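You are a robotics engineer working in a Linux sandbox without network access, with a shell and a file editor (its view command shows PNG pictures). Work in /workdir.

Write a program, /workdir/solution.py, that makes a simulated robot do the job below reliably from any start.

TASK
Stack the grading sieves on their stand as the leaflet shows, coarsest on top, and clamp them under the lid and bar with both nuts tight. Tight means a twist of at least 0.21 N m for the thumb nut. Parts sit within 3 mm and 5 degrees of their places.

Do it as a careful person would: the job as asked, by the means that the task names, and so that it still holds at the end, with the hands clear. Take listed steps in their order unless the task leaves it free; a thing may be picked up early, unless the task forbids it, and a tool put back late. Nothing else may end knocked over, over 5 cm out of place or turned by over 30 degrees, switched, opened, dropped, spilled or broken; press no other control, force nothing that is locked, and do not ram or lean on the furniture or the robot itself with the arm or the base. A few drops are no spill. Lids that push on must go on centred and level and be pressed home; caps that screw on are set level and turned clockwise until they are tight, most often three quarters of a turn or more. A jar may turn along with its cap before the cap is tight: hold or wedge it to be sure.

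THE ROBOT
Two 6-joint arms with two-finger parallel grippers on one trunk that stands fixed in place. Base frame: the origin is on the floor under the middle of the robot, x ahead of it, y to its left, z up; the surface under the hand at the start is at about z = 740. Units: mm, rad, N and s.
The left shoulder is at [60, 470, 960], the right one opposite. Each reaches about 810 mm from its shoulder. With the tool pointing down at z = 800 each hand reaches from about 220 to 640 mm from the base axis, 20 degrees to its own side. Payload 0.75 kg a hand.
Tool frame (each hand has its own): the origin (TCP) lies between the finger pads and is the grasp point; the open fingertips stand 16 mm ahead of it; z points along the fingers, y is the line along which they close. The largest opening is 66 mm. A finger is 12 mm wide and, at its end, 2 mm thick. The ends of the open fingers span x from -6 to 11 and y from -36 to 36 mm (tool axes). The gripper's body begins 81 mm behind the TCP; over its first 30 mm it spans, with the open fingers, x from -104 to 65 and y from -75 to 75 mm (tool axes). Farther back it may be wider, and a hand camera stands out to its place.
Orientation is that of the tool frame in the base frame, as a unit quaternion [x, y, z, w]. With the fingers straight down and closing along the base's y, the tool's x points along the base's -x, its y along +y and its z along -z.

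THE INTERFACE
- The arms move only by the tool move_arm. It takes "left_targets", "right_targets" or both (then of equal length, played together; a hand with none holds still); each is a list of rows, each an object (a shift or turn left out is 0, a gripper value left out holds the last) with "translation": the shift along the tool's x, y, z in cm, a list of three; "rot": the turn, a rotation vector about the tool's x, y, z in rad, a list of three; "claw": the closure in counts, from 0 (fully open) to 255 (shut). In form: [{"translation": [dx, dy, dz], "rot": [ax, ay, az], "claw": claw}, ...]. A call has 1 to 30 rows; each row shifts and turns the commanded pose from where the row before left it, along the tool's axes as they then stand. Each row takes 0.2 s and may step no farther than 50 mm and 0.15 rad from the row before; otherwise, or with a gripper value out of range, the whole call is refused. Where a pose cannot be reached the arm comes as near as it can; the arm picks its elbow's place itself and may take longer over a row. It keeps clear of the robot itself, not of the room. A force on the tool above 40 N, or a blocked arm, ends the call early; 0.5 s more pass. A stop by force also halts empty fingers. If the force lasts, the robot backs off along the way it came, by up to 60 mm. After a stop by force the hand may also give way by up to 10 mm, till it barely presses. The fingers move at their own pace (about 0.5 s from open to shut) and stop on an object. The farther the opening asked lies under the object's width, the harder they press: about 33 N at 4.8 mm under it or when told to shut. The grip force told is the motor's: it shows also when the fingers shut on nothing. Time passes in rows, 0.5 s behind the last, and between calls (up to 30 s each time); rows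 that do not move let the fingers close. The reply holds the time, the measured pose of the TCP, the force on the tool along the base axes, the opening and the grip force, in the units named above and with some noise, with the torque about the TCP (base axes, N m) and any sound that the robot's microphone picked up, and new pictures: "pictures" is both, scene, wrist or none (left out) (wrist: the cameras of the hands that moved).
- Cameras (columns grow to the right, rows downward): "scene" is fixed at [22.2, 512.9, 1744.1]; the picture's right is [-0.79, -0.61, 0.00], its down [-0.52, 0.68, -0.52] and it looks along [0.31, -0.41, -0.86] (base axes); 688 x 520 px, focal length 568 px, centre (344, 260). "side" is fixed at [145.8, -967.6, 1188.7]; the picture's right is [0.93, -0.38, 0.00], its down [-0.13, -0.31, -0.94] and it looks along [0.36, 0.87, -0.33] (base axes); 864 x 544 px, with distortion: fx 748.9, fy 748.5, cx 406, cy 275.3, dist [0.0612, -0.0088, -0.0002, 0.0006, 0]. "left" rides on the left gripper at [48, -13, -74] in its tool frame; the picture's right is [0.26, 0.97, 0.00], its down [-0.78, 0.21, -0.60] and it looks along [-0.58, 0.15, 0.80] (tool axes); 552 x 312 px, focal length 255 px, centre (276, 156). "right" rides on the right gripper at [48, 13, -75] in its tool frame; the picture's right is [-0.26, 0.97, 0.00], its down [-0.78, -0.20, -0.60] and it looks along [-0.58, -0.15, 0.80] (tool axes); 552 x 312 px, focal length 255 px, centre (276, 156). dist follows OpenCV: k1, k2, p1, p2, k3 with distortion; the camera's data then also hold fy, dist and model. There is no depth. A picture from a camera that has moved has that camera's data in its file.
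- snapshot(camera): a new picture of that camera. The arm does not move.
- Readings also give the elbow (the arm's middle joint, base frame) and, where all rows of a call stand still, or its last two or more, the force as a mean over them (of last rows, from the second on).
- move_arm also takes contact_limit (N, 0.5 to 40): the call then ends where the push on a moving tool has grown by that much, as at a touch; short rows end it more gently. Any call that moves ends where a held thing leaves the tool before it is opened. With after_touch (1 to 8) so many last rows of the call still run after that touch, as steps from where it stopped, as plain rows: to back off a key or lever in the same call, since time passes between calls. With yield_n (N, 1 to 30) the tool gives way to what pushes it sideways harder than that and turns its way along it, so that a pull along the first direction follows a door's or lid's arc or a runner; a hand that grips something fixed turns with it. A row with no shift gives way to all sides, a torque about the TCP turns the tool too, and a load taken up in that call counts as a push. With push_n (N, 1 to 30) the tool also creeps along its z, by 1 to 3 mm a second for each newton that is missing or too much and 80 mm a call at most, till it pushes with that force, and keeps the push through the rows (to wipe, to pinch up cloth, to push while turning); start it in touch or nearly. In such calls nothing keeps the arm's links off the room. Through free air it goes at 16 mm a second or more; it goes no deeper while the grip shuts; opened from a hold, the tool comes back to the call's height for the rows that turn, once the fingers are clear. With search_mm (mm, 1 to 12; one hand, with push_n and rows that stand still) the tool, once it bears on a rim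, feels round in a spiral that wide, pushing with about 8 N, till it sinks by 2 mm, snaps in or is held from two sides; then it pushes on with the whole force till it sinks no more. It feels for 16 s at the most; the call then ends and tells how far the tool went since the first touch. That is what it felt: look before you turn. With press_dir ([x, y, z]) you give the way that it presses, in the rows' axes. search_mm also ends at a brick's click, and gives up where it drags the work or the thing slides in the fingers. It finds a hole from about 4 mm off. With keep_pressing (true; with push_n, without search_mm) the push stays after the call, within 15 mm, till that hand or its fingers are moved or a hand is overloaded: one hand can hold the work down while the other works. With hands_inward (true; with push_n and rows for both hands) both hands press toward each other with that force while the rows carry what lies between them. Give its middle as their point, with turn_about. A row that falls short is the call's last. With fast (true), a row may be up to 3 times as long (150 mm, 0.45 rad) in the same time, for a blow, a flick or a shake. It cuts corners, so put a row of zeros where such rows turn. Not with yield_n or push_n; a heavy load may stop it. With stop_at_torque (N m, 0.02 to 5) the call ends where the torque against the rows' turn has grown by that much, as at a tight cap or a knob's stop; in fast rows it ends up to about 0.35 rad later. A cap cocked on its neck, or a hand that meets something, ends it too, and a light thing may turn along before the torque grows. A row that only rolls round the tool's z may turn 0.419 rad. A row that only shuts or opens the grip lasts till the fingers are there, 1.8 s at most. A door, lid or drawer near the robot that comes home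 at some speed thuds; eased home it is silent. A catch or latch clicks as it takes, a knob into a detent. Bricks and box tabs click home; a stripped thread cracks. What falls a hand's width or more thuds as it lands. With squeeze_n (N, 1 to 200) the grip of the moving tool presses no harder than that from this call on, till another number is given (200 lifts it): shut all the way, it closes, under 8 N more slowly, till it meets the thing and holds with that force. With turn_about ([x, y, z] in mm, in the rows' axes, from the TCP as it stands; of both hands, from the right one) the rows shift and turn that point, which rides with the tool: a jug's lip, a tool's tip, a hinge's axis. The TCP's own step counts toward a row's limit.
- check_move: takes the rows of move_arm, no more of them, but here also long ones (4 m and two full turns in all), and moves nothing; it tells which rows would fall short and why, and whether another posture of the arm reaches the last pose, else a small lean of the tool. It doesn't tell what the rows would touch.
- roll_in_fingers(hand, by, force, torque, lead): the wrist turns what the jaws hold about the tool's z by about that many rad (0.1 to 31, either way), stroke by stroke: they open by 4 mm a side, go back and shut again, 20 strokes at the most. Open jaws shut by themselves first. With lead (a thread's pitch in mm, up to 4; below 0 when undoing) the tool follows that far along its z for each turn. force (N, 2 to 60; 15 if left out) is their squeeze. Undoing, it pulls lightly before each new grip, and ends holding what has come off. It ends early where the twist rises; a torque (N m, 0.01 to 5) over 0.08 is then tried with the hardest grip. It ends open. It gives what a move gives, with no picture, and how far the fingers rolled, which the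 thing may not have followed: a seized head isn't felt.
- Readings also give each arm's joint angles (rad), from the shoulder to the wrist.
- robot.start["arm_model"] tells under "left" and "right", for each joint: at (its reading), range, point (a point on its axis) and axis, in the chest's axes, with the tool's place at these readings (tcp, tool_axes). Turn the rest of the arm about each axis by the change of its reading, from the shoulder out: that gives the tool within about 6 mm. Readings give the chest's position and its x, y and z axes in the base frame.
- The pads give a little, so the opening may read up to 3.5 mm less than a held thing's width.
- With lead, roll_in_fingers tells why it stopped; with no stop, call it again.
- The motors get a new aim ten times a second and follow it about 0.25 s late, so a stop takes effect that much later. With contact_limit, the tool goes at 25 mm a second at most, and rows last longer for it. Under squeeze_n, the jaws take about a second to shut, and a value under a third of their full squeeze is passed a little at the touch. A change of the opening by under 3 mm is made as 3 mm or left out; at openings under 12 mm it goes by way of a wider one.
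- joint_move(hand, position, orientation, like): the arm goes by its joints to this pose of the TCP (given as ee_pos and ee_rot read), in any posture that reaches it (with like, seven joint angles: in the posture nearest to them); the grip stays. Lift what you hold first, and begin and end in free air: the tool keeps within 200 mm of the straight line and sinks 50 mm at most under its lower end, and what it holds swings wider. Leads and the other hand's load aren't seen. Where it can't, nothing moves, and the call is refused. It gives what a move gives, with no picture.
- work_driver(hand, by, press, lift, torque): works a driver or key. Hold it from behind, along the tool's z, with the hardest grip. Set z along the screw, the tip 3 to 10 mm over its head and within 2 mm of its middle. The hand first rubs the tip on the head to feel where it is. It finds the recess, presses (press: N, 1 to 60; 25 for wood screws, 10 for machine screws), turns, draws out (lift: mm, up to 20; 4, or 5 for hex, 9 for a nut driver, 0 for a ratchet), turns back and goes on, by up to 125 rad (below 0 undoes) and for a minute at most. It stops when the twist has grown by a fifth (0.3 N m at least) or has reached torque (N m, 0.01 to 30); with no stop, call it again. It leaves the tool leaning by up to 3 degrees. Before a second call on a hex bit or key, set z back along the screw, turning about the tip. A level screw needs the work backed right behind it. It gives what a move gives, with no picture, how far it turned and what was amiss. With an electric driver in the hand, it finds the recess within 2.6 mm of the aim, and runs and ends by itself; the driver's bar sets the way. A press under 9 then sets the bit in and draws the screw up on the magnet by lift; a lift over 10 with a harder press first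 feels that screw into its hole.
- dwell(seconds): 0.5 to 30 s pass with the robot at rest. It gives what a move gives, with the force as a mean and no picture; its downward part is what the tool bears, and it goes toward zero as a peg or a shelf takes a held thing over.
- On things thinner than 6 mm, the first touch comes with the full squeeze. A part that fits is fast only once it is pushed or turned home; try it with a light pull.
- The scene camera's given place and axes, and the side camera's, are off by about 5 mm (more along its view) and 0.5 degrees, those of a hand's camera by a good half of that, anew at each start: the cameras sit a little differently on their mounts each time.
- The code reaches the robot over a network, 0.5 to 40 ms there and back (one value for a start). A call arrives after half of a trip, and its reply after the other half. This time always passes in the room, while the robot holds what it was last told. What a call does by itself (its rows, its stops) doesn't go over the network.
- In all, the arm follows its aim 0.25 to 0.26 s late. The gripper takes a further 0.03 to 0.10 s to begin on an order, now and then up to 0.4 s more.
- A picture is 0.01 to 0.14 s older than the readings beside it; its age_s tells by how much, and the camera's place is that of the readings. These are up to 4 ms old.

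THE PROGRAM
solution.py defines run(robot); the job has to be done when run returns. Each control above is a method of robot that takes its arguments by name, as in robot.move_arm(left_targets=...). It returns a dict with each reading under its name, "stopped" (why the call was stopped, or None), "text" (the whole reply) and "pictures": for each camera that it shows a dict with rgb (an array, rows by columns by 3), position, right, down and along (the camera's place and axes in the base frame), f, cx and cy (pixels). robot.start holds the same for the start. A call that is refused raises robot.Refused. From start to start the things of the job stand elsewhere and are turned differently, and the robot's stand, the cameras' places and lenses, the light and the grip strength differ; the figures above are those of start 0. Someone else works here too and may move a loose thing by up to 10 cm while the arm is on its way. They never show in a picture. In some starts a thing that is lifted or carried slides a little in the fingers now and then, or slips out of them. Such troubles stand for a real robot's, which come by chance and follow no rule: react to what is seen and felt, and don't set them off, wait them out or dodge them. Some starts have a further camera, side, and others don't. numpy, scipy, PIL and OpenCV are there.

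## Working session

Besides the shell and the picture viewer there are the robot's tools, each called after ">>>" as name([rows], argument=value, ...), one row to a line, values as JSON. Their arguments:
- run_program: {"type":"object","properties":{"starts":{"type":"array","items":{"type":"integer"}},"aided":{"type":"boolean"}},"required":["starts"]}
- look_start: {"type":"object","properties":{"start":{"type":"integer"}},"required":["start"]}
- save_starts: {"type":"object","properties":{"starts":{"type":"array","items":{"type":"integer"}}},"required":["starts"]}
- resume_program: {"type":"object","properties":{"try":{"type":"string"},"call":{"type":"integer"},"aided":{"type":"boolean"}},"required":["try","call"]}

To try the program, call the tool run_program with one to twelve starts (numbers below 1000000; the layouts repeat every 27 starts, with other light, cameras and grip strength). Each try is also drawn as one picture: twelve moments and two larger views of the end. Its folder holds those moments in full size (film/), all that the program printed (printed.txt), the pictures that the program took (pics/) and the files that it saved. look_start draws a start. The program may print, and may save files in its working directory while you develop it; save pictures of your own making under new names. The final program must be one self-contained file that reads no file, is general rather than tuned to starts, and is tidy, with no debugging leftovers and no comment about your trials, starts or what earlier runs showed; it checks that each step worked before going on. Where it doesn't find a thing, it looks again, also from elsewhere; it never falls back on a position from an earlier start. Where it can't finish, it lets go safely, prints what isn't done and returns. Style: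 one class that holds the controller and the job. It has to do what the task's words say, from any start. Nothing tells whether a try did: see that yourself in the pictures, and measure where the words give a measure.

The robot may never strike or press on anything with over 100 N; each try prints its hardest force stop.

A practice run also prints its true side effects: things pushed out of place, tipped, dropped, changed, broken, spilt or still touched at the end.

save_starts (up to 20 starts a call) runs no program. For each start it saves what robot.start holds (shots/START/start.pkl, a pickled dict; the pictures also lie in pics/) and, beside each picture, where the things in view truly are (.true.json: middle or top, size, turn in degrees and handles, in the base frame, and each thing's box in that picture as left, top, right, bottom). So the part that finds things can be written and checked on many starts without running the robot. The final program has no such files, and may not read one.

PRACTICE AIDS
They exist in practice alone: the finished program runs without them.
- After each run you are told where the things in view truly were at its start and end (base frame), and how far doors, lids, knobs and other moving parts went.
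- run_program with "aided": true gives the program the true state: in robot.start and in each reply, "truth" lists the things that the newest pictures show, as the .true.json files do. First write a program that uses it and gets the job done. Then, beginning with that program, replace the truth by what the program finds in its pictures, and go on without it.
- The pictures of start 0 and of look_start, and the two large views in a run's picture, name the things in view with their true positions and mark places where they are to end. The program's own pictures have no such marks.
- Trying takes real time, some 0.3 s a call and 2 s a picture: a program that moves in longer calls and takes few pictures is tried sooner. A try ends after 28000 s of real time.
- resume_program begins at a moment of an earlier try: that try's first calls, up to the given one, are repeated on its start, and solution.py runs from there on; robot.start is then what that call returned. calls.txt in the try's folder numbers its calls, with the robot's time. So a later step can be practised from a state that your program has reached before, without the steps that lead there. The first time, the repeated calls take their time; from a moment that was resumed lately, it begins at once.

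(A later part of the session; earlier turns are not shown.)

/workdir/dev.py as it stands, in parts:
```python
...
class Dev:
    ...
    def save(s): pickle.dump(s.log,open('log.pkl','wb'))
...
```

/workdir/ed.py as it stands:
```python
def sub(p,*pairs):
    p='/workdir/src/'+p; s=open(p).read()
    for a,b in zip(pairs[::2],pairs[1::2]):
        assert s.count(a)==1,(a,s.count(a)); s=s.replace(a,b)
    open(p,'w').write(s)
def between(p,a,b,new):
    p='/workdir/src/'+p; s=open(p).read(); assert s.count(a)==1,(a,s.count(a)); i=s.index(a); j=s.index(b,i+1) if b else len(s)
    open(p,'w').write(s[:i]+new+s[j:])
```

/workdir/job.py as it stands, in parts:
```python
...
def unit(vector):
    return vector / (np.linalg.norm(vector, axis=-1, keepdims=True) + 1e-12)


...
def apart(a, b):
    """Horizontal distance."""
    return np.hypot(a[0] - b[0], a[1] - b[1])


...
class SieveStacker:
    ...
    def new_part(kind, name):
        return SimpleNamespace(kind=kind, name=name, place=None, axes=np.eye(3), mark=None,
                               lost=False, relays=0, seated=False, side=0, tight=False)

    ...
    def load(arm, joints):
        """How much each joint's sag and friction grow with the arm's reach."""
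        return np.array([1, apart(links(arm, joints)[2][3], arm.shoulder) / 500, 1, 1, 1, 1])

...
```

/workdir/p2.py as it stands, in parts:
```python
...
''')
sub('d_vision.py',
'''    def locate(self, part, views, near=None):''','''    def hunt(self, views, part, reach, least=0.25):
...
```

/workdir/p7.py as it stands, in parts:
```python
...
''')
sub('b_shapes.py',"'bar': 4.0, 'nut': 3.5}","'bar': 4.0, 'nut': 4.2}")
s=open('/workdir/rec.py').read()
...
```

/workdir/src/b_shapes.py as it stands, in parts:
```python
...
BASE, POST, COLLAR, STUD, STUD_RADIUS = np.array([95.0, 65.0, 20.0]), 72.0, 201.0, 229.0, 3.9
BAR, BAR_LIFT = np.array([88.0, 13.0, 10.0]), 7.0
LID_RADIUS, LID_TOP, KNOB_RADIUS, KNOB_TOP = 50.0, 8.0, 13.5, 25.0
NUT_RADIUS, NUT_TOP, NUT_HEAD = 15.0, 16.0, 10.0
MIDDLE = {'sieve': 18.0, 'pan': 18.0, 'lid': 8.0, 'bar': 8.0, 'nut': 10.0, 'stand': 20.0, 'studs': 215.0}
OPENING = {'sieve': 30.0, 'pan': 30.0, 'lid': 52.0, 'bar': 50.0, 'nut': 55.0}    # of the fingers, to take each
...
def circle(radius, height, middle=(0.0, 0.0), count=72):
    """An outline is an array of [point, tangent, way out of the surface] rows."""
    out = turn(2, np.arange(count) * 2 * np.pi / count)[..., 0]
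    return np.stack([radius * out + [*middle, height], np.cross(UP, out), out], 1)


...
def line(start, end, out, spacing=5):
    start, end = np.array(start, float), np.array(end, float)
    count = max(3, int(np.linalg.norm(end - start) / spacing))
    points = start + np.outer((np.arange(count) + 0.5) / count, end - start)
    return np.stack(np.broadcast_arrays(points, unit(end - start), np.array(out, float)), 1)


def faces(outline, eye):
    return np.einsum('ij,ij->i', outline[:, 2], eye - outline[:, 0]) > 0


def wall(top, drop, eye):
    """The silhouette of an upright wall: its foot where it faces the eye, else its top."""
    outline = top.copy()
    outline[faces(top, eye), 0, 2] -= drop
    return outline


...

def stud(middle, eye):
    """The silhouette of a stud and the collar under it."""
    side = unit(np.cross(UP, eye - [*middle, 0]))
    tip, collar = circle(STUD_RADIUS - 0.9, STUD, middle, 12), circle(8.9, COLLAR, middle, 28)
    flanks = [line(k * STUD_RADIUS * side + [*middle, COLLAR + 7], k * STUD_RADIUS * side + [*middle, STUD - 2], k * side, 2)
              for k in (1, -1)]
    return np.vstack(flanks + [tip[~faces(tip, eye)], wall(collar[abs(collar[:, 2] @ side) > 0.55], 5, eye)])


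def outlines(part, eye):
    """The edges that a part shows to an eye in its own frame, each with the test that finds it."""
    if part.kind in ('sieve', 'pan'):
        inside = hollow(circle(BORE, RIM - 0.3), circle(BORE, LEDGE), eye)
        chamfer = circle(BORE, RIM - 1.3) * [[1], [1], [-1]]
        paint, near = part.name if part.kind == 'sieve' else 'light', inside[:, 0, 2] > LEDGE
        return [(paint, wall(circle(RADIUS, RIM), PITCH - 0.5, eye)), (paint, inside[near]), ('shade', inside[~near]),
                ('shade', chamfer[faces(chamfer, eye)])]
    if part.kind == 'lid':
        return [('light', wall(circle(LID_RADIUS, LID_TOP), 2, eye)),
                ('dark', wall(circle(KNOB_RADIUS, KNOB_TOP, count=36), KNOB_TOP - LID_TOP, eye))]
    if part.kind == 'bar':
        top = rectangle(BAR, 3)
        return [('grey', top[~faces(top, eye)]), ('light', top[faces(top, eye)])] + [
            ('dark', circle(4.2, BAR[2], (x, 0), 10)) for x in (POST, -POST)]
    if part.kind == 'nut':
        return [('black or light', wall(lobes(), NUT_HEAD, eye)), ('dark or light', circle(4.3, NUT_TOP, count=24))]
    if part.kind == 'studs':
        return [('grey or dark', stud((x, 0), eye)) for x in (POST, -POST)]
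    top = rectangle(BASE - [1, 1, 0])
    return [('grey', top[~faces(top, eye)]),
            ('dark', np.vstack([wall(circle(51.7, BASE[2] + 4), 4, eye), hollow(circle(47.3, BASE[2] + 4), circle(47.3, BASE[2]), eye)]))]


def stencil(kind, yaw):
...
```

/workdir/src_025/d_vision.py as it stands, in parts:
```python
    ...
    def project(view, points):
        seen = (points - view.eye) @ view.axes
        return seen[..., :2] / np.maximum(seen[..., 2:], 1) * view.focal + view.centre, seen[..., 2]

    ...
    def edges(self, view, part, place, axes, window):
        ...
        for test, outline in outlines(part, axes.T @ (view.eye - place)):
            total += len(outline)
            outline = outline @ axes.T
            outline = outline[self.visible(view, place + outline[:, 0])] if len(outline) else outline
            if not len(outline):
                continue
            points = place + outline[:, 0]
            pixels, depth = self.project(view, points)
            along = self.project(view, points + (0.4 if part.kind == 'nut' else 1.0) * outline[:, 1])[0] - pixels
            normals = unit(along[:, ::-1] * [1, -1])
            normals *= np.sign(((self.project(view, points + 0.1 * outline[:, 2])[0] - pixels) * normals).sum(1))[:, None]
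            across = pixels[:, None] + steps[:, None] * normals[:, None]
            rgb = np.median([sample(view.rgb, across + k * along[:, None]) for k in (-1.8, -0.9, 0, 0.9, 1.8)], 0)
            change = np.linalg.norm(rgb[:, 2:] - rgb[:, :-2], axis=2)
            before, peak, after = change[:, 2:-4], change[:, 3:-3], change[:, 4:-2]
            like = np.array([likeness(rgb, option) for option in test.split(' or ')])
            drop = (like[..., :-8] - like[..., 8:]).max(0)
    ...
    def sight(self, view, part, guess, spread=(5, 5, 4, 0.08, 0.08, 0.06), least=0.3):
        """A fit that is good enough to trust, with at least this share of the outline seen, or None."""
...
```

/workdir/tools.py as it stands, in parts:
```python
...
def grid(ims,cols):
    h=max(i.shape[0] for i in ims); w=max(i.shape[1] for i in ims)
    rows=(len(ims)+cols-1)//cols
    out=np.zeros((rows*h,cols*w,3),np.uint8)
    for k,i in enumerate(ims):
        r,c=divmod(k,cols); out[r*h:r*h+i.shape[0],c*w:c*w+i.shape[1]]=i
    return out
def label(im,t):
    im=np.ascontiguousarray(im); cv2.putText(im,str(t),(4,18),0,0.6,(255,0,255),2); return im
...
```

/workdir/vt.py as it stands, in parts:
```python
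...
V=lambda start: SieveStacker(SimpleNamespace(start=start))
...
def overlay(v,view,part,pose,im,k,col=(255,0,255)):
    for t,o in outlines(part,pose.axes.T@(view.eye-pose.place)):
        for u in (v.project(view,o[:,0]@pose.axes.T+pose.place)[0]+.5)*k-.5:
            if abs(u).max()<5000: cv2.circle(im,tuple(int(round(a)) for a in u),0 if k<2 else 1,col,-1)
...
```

View /workdir/v/a.png

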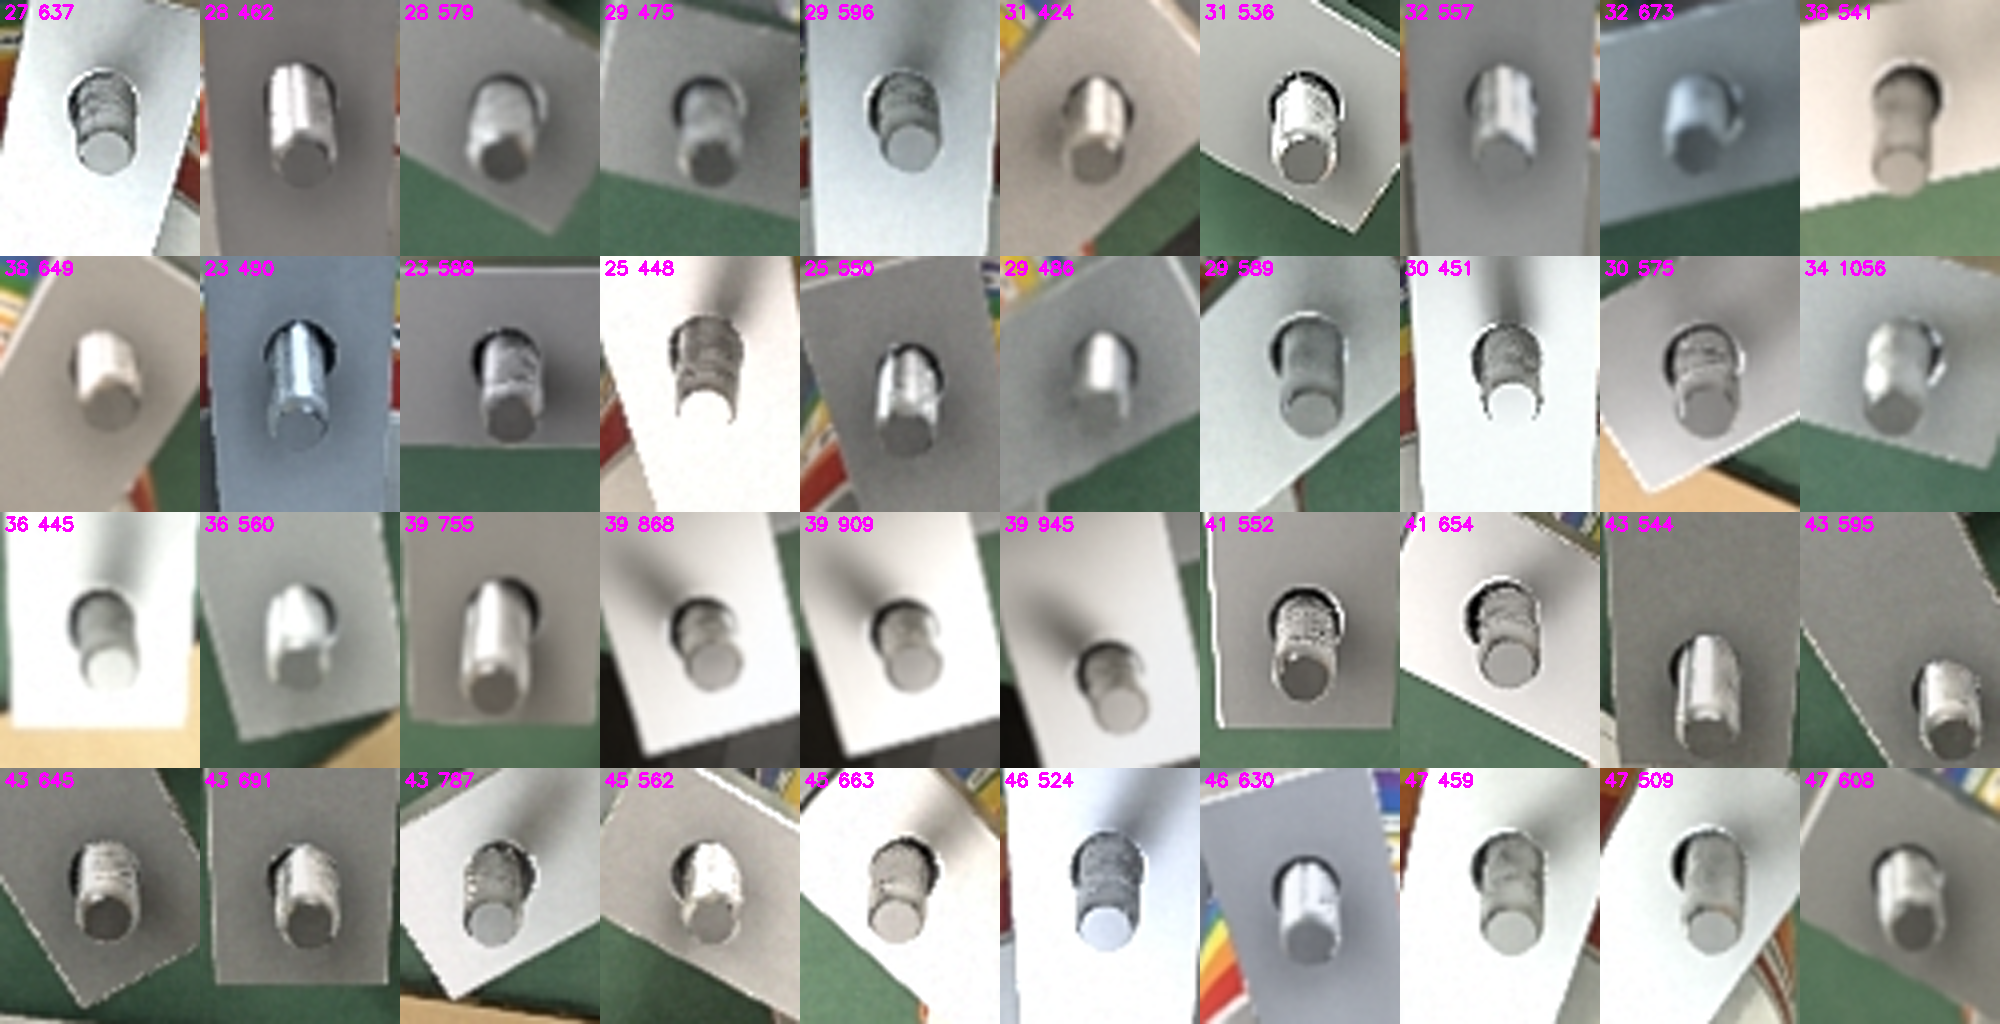

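```bash
cd /workdir; export OMP_NUM_THREADS=1; python - <<'E'
from ed import *
sub('b_shapes.py','''    if part.kind == 'studs':
        return [('grey or dark', stud((x, 0), eye)) for x in (POST, -POST)]
''','''    if part.kind == 'studs':
        return [('grey or dark', stud((x, 0), eye)) for x in (POST, -POST)]
    if part.kind == 'tip':
        shoulder = circle(STUD_RADIUS, TIP - 1.2, count=24)
        edges = [circle(STUD_RADIUS - 1, TIP, count=24), wall(shoulder, TIP - 1.2, eye), flanks((0, 0), 1, TIP - 2, eye, 1)]
        return [('dark or light', np.vstack(edges))]
''',"'studs': 215.0}","'studs': 215.0, 'tip': 14.0}",
"LID_RADIUS, LID_TOP,","TIP = STUD - COLLAR - BAR[2]        # how far a stud stands out of the bar\nLID_RADIUS, LID_TOP,")
between('b_shapes.py','def stud(middle','def outlines(','''def flanks(middle, low, high, eye, spacing):
    """The two upright edges of a stud."""
    side = unit(np.cross(UP, eye - [*middle, 0]))
    return np.vstack([line(k * STUD_RADIUS * side + [*middle, low], k * STUD_RADIUS * side + [*middle, high], k * side, spacing)
                      for k in (1, -1)])


def stud(middle, eye):
    """The silhouette of a stud and the collar under it."""
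    side = unit(np.cross(UP, eye - [*middle, 0]))
    tip, collar = circle(STUD_RADIUS - 0.9, STUD, middle, 12), circle(8.9, COLLAR, middle, 28)
    return np.vstack([flanks(middle, COLLAR + 7, STUD - 2, eye, 2), tip[~faces(tip, eye)],
                      wall(collar[abs(collar[:, 2] @ side) > 0.55], 5, eye)])


''')
sub('d_vision.py',"(0.4 if part.kind == 'nut' else 1.0)","(0.4 if part.kind in ('nut', 'tip') else 1.0)")
E
cat > t48.py <<'E'
"bench for the stud tip fit"
from sv import *
D=pickle.load(open('v/studs.pkl','rb')); ims=[]; v=V(tools.load(0)); tip=v.new_part('tip','tip'); E=[]
for d in D:
    w=d['w']; w.rgb=w.rgb.astype('f4'); p,a=d['bar']; g=p+d['side']*POST*a[:,0]+10*UP
    fits=[v.sight(w,tip,SimpleNamespace(place=g+[x,y,0],axes=np.eye(3)),(2,2,.3,.003,.003,.003),.4) for x in(-4,0,4) for y in(-4,0,4)]
    fits=sorted(filter(None,fits),key=lambda f:-f.share); f=fits[0] if fits else None
    second=next((x.share for x in fits if apart(x.place,f.place)>1.2),0)
    ex=unit(w.tool[:,0]*[1,1,0]); ey=np.cross(ex,UP)*w.arm.sign; T=lambda e:np.array([e@ex,e@ey])
    if d['after'] is not None and f: E.append(np.r_[T(g-d['after']),T(f.place-d['after'])])
    if not f or f.share<.7 or second>f.share-.1 or d['after'] is not None and apart(f.place,d['after'])>2: print(d['run'],d['n'],f and '%.2f/%.2f'%(f.share,second),E[-1] if d['after'] is not None else '')
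    u=v.project(w,g+9*UP)[0]; u=np.clip(u,32,[520,280]).astype(int); im=up(w.raw,4).copy()
    if f: overlay(v,w,tip,f,im,4)
    ims.append(label(im[4*(u[1]-32):4*(u[1]+32),4*(u[0]-25):4*(u[0]+25)].copy(),d['run'][-2:]+' %d'%d['n']))
E=np.array(E); print(len(E),'median',np.median(E,0),'mad',1.48*np.median(abs(E-np.median(E,0)),0),'std',E.std(0))
save('a',grid(ims[-40:],10))
E
python t48.py
```

```text
022_start13 535 0.58/0.00 [-1.  -0.1 -1.1  0.4]
022_start14 531 0.90/0.46 [5.4 3.6 4.4 4.6]
022_start15 537 0.82/0.45 [0.6 8.4 0.2 8. ]
022_start15 651 0.54/0.00 [-0.7 -0.6  0.6  0.2]
022_start16 508 0.51/0.45 [ -1.9   0.6 -12.9   4.9]
022_start17 423 0.78/0.54 [-3.8 -1.1 -4.9 -0.4]
022_start18 705 0.64/0.41 [0.7 2.  2.4 1.9]
022_start18 719 0.68/0.00 [-1.6 -0.8 -1.4  0.2]
022_start18 823 0.64/0.00 [-0.4 -1.2  0.6 -0.2]
022_start19 419 0.54/0.00 [ 0.2  0.3 -1.4  0.1]
022_start21 427 0.85/0.42 [3.  2.8 2.1 3.3]
022_start21 536 0.82/0.42 [-1.7  4.2 -1.9  3.1]
022_start22 438 0.73/0.44 [-1.5  0.5 -2.2 -0.4]
022_start22 554 0.69/0.00 [-2.6  0.1 -0.7 -0.2]
023_start23 471 0.50/0.00 [-3.  -0.5 -2.8 -0.7]
023_start24 673 0.62/0.00 [-0.9 -0.5 -0.   0. ]
023_start26 560 0.68/0.00 [-0.6  1.2 -0.7  0. ]
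023_start28 462 0.69/0.00 [-1.6  0.7 -1.2  0.8]
023_start32 557 0.46/0.00 [-2.3  0.  -1.6  0.4]
026_start23 490 0.53/0.49 [0.  0.8 0.5 1.4]
026_start25 448 0.55/0.42 [-2.7  0.6 -1.   0.4]
026_start29 486 0.62/0.44 [-0.8  0.4 -0.7 -0.2]
026_start30 451 0.55/0.47 [-4.4  0.3  2.3  1.7]
026_start30 575 0.68/0.00 [-0.7 -1.   0.1 -0.3]
026_start34 1056 0.64/0.00 [-2.3 -0.6 -1.4  0.3]
026_start36 445 0.51/0.49 [-0.   0.7 -0.1 -0.1]
026_start39 868 0.60/0.59 
026_start39 909 0.55/0.41 
026_start39 945 0.55/0.54 
026_start41 654 0.67/0.46 [-2.4  0.4 -2.  -0.3]
026_start43 544 0.46/0.00 [7.5 3.7 5.4 2.1]
026_start43 595 None [7.5 3.7 5.4 2.1]
026_start45 562 0.63/0.00 [-1.5  0.4 -0.6 -0.5]
026_start45 663 0.69/0.45 [-1.7 -1.3 -1.8 -0.4]
026_start46 524 0.56/0.50 [-2.   0.7 -0.9  0.3]
61 median [-0.8  0.3 -0.7 -0. ] mad [1.5 0.9 1.  0.4] std [2.  1.6 2.2 1.5]
```

View /workdir/v/a.png

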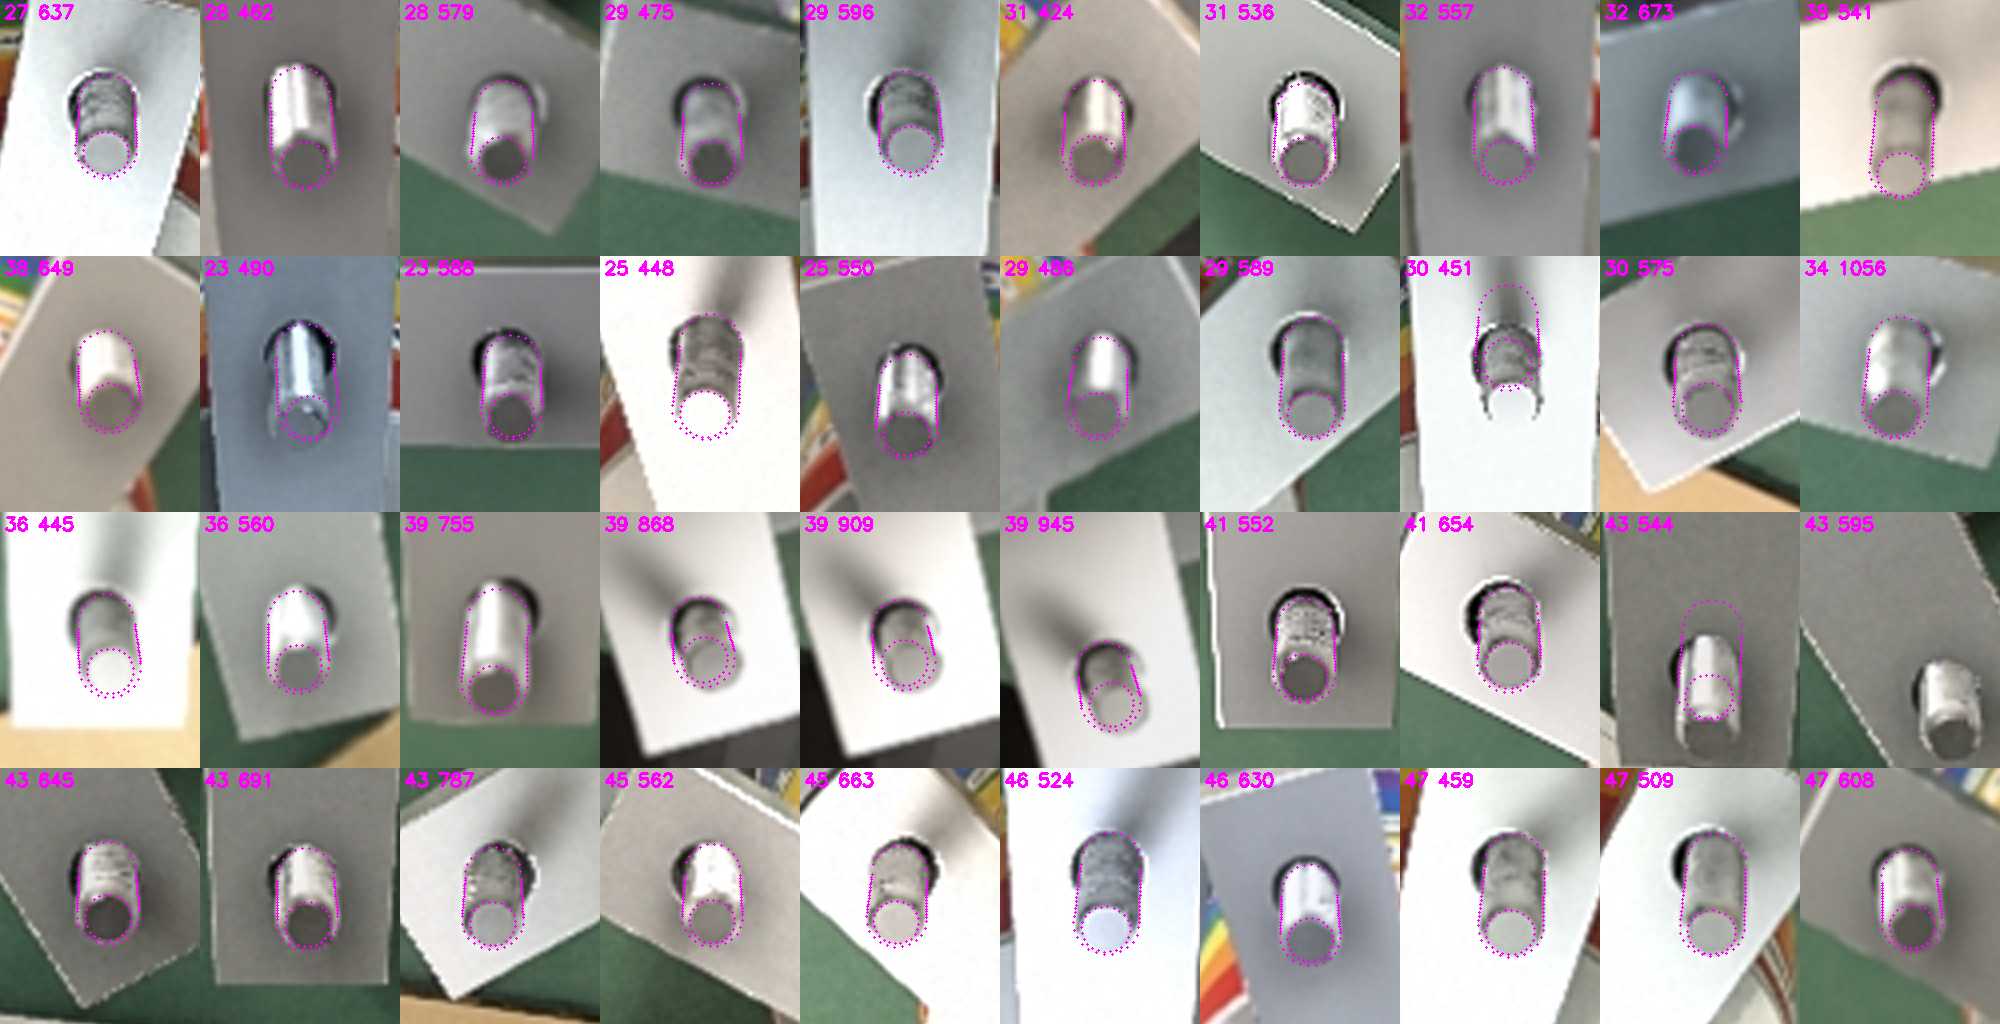

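```bash
cd /workdir; wc -l src/*.py job.py; cat solution.py; cat build.py; cat ed.py; cat rec.py
```

```text
   128 src/a_kin.py
   266 src/b_shapes.py
   203 src/c_motion.py
   342 src/d_vision.py
   172 src/e_plan.py
   217 src/f_handle.py
   156 src/g_stand.py
   370 src/h_job.py
  1854 job.py
  3708 total
import sys; sys.path.insert(0,'/workdir')
import rec
def run(robot): rec.run(robot)
import glob
open('/workdir/job.py','w').write(''.join(open(f).read() for f in sorted(glob.glob('/workdir/src/*.py'))))
def sub(p,*pairs):
    p='/workdir/src/'+p; s=open(p).read()
    for a,b in zip(pairs[::2],pairs[1::2]):
        assert s.count(a)==1,(a,s.count(a)); s=s.replace(a,b)
    open(p,'w').write(s)
def between(p,a,b,new):
    p='/workdir/src/'+p; s=open(p).read(); assert s.count(a)==1,(a,s.count(a)); i=s.index(a); j=s.index(b,i+1) if b else len(s)
    open(p,'w').write(s[:i]+new+s[j:])
"""development recorder: runs a copy of the job, pickles every call, traces methods, saves checkpoints"""
import pickle, shutil, importlib.util, time, traceback, glob, numpy as np, zlib, os
np.set_printoptions(suppress=True,precision=1,linewidth=220)
class Recorder:
    def __init__(s,robot,n=0):
        s.robot=robot; s.start=robot.start; s.Refused=robot.Refused; s.f=open('log.pkl','wb'); s.n=n; s.truth=[]; s.note=lambda *a:None; s.dump(('start',{},robot.start))
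    def dump(s,x):
        pickle.dump(x,s.f); s.f.flush()
        if isinstance(x[2],dict) and x[2].get('truth'): s.truth=x[2]['truth']
    def __getattr__(s,name):
        def call(**kw):
            s.n+=1
            try: r=getattr(s.robot,name)(**kw)
            except s.Refused as e: s.dump((name,kw,str(e))); s.note('REFUSED',e); raise
            s.dump((name,kw,r))
            if r.get('stopped'): s.note('STOPPED',r['stopped'])
            snd=[l for l in r.get('text','').split('\n') if 'sound' in l.lower() or 'heard' in l.lower()]
            if snd: s.note('SOUND',*snd)
            return r
        return call
def module(path):
    spec=importlib.util.spec_from_file_location('job',path); m=importlib.util.module_from_spec(spec); spec.loader.exec_module(m); return m
HALF=dict(sieve=14.5,pan=14.5,lid=12.5,bar=5,nut=8,stand=114.5,studs=114.5)
def versus(T,part,pose):
    c=pose.place+HALF[part.kind]*pose.axes[:,2]; T=[t for t in T if t['name'].split()[-1]==part.kind.replace('studs','stand')]
    if not T: return ''
    t=min(T,key=lambda t:np.linalg.norm(t['centre']-c)); return ' err%s T%s/%s'%(c-t['centre'],t.get('tilt'),t.get('yaw'))
def short(x):
    if isinstance(x,np.ndarray): return str(x) if x.shape==(3,) else ''
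    if isinstance(x,(float,np.floating)): return '%.2f'%x
    if isinstance(x,(bool,np.bool_,int,str)): return str(x)
    if hasattr(x,'lean'): return 'plan(%s lean %.0f strain %.1f)'%(x.arm.name,np.degrees(x.lean),x.strain)
    return getattr(x,'name','')
TRACE='centre_lid hunt find_stack centre_camera survey find take let_go set_down shift see_stand pull draw_stand nest slip_on feel sway mount tighten stroke recover travel settle check_hold sight set_fingers locate see_support bring grasp set_aside misfit roll'.split()
CHECK='survey shift pull draw_stand mount tighten bring'.split()
T0=time.time()
def instrument(m,job,R):
    out=open('trace.txt','w'); depth=[0]; quiet=[0]
    def note(*a): print('%4d %6.1f'%(R.n,job.now['t']),' '*depth[0],*a,file=out,flush=True)
    R.note=note; m.note=note
    def wrap(name,f):
        def g(self,*a,**k):
            args=' '.join(filter(None,map(short,a)))
            if name not in('sight','settle','set_fingers','travel','locate','check_hold','misfit','roll','stroke',"feel",'hunt') and not quiet[0]: note(name,args)
            depth[0]+=1; quiet[0]+=name in('survey','locate','hunt'); n0=R.n
            try: r=f(self,*a,**k)
            except Exception as e:
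                if not getattr(e,'seen',0): note('!!',name,repr(e)); e.seen=1
                raise
            finally: depth[0]-=1; quiet[0]-=name in('survey','locate','hunt')
            if not quiet[0]:
                if name in('sight','hunt'):
                    if name=='hunt': a=(r.view if r else a[0][0],a[1],a[1])
                    note(name,a[1].name,'NONE' if r is None else '%s d%s t%.1f y%.1f m%.2f s%.2f'%(r.place,r.place-a[2].place,np.degrees(m.tilt(r.axes)),np.degrees(m.heading(r.axes[:,0])),r.match,r.share)+versus(R.truth,a[1],r))
                    pickle.dump((R.n,a[1].name,a[1].kind,a[0].eye,a[0].axes,zlib.compress(a[0].free.tobytes()),(a[2].place,a[2].axes),r and (r.place,r.axes)),open('sights.pkl','ab'))
                elif name=='settle':
                    tcp,tool=self.pose(a[0]); pt=a[5] if len(a)>5 else np.zeros(3); note('settle',r,R.n-n0,'miss',a[1]+a[2]@pt-tcp-tool@pt,np.degrees(m.to_vector(a[2]@tool.T)),'F',np.array(self.now[a[0].name+'_ft_force']))
                elif name=='travel': note('travel',a[0].name,self.pose(a[0])[0],'miss',m.forward(*a[:2])[0]-self.pose(a[0])[0])
                elif name=='check_hold': note('held',self.held.place,np.degrees(m.to_vector(self.held.axes@np.diag([-1,1,-1.]))),'w',self.opening(self.held.arm))
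                elif name=="feel": note("feel",a[1],self.held_pose().place-self.seat(self.held.part),'F',np.array(self.now[a[0].name+'_ft_force']))
                elif name=='centre_camera': note('camera',a[0].error[6:9])
                elif name=='misfit': note('misfit',a[0].name,'%.1f'%r[0],r[1],a[1].place-a[2])
                elif name=='roll' and a[1]>0: note('roll',r,'q%.2f'%self.reading(a[0])[5],'M',self.now[a[0].name+'_moment'],'w',self.opening(a[0]))
                elif name in('set_fingers','locate','stroke'): note(name,args,'->',short(r))
            if name in CHECK:
                pickle.dump({k:v for k,v in vars(self).items() if k not in('robot','now')},open('state_%d.pkl'%R.n,'wb')); note('checkpoint',name,'real %.0f'%(time.time()-T0))
            return r
        return g
    for name in TRACE:
        if hasattr(m.SieveStacker,name): setattr(m.SieveStacker,name,wrap(name,getattr(m.SieveStacker,name)))
def run(robot,do=None,resume=None):
    shutil.copy('/workdir/job.py','job.py'); t=time.time(); c=time.process_time(); m=module('job.py'); R=Recorder(robot,resume[1] if resume else 0)
    if resume:
        job=m.SieveStacker.__new__(m.SieveStacker); job.__dict__.update(pickle.load(open(folder(resume[0])+'/state_%d.pkl'%resume[1],'rb'))); job.robot,job.now=R,R.start
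    else: job=m.SieveStacker(R)
    instrument(m,job,R)
    try: do(job,m) if do else job.work()
    except Exception: print(traceback.format_exc()[-700:])
    print('real %.0f s cpu %.0f s'%(time.time()-t,time.process_time()-c))
def folder(run): return f'/workdir/runs/{run}' if os.path.isdir(f'/workdir/runs/{run}') else sorted(glob.glob(f'/workdir/runs/{run}*'))[-1]
def read(run):
    f=open(folder(run)+'/log.pkl','rb'); L=[]
    while True:
        try: L.append(pickle.load(f))
        except EOFError: return L
```

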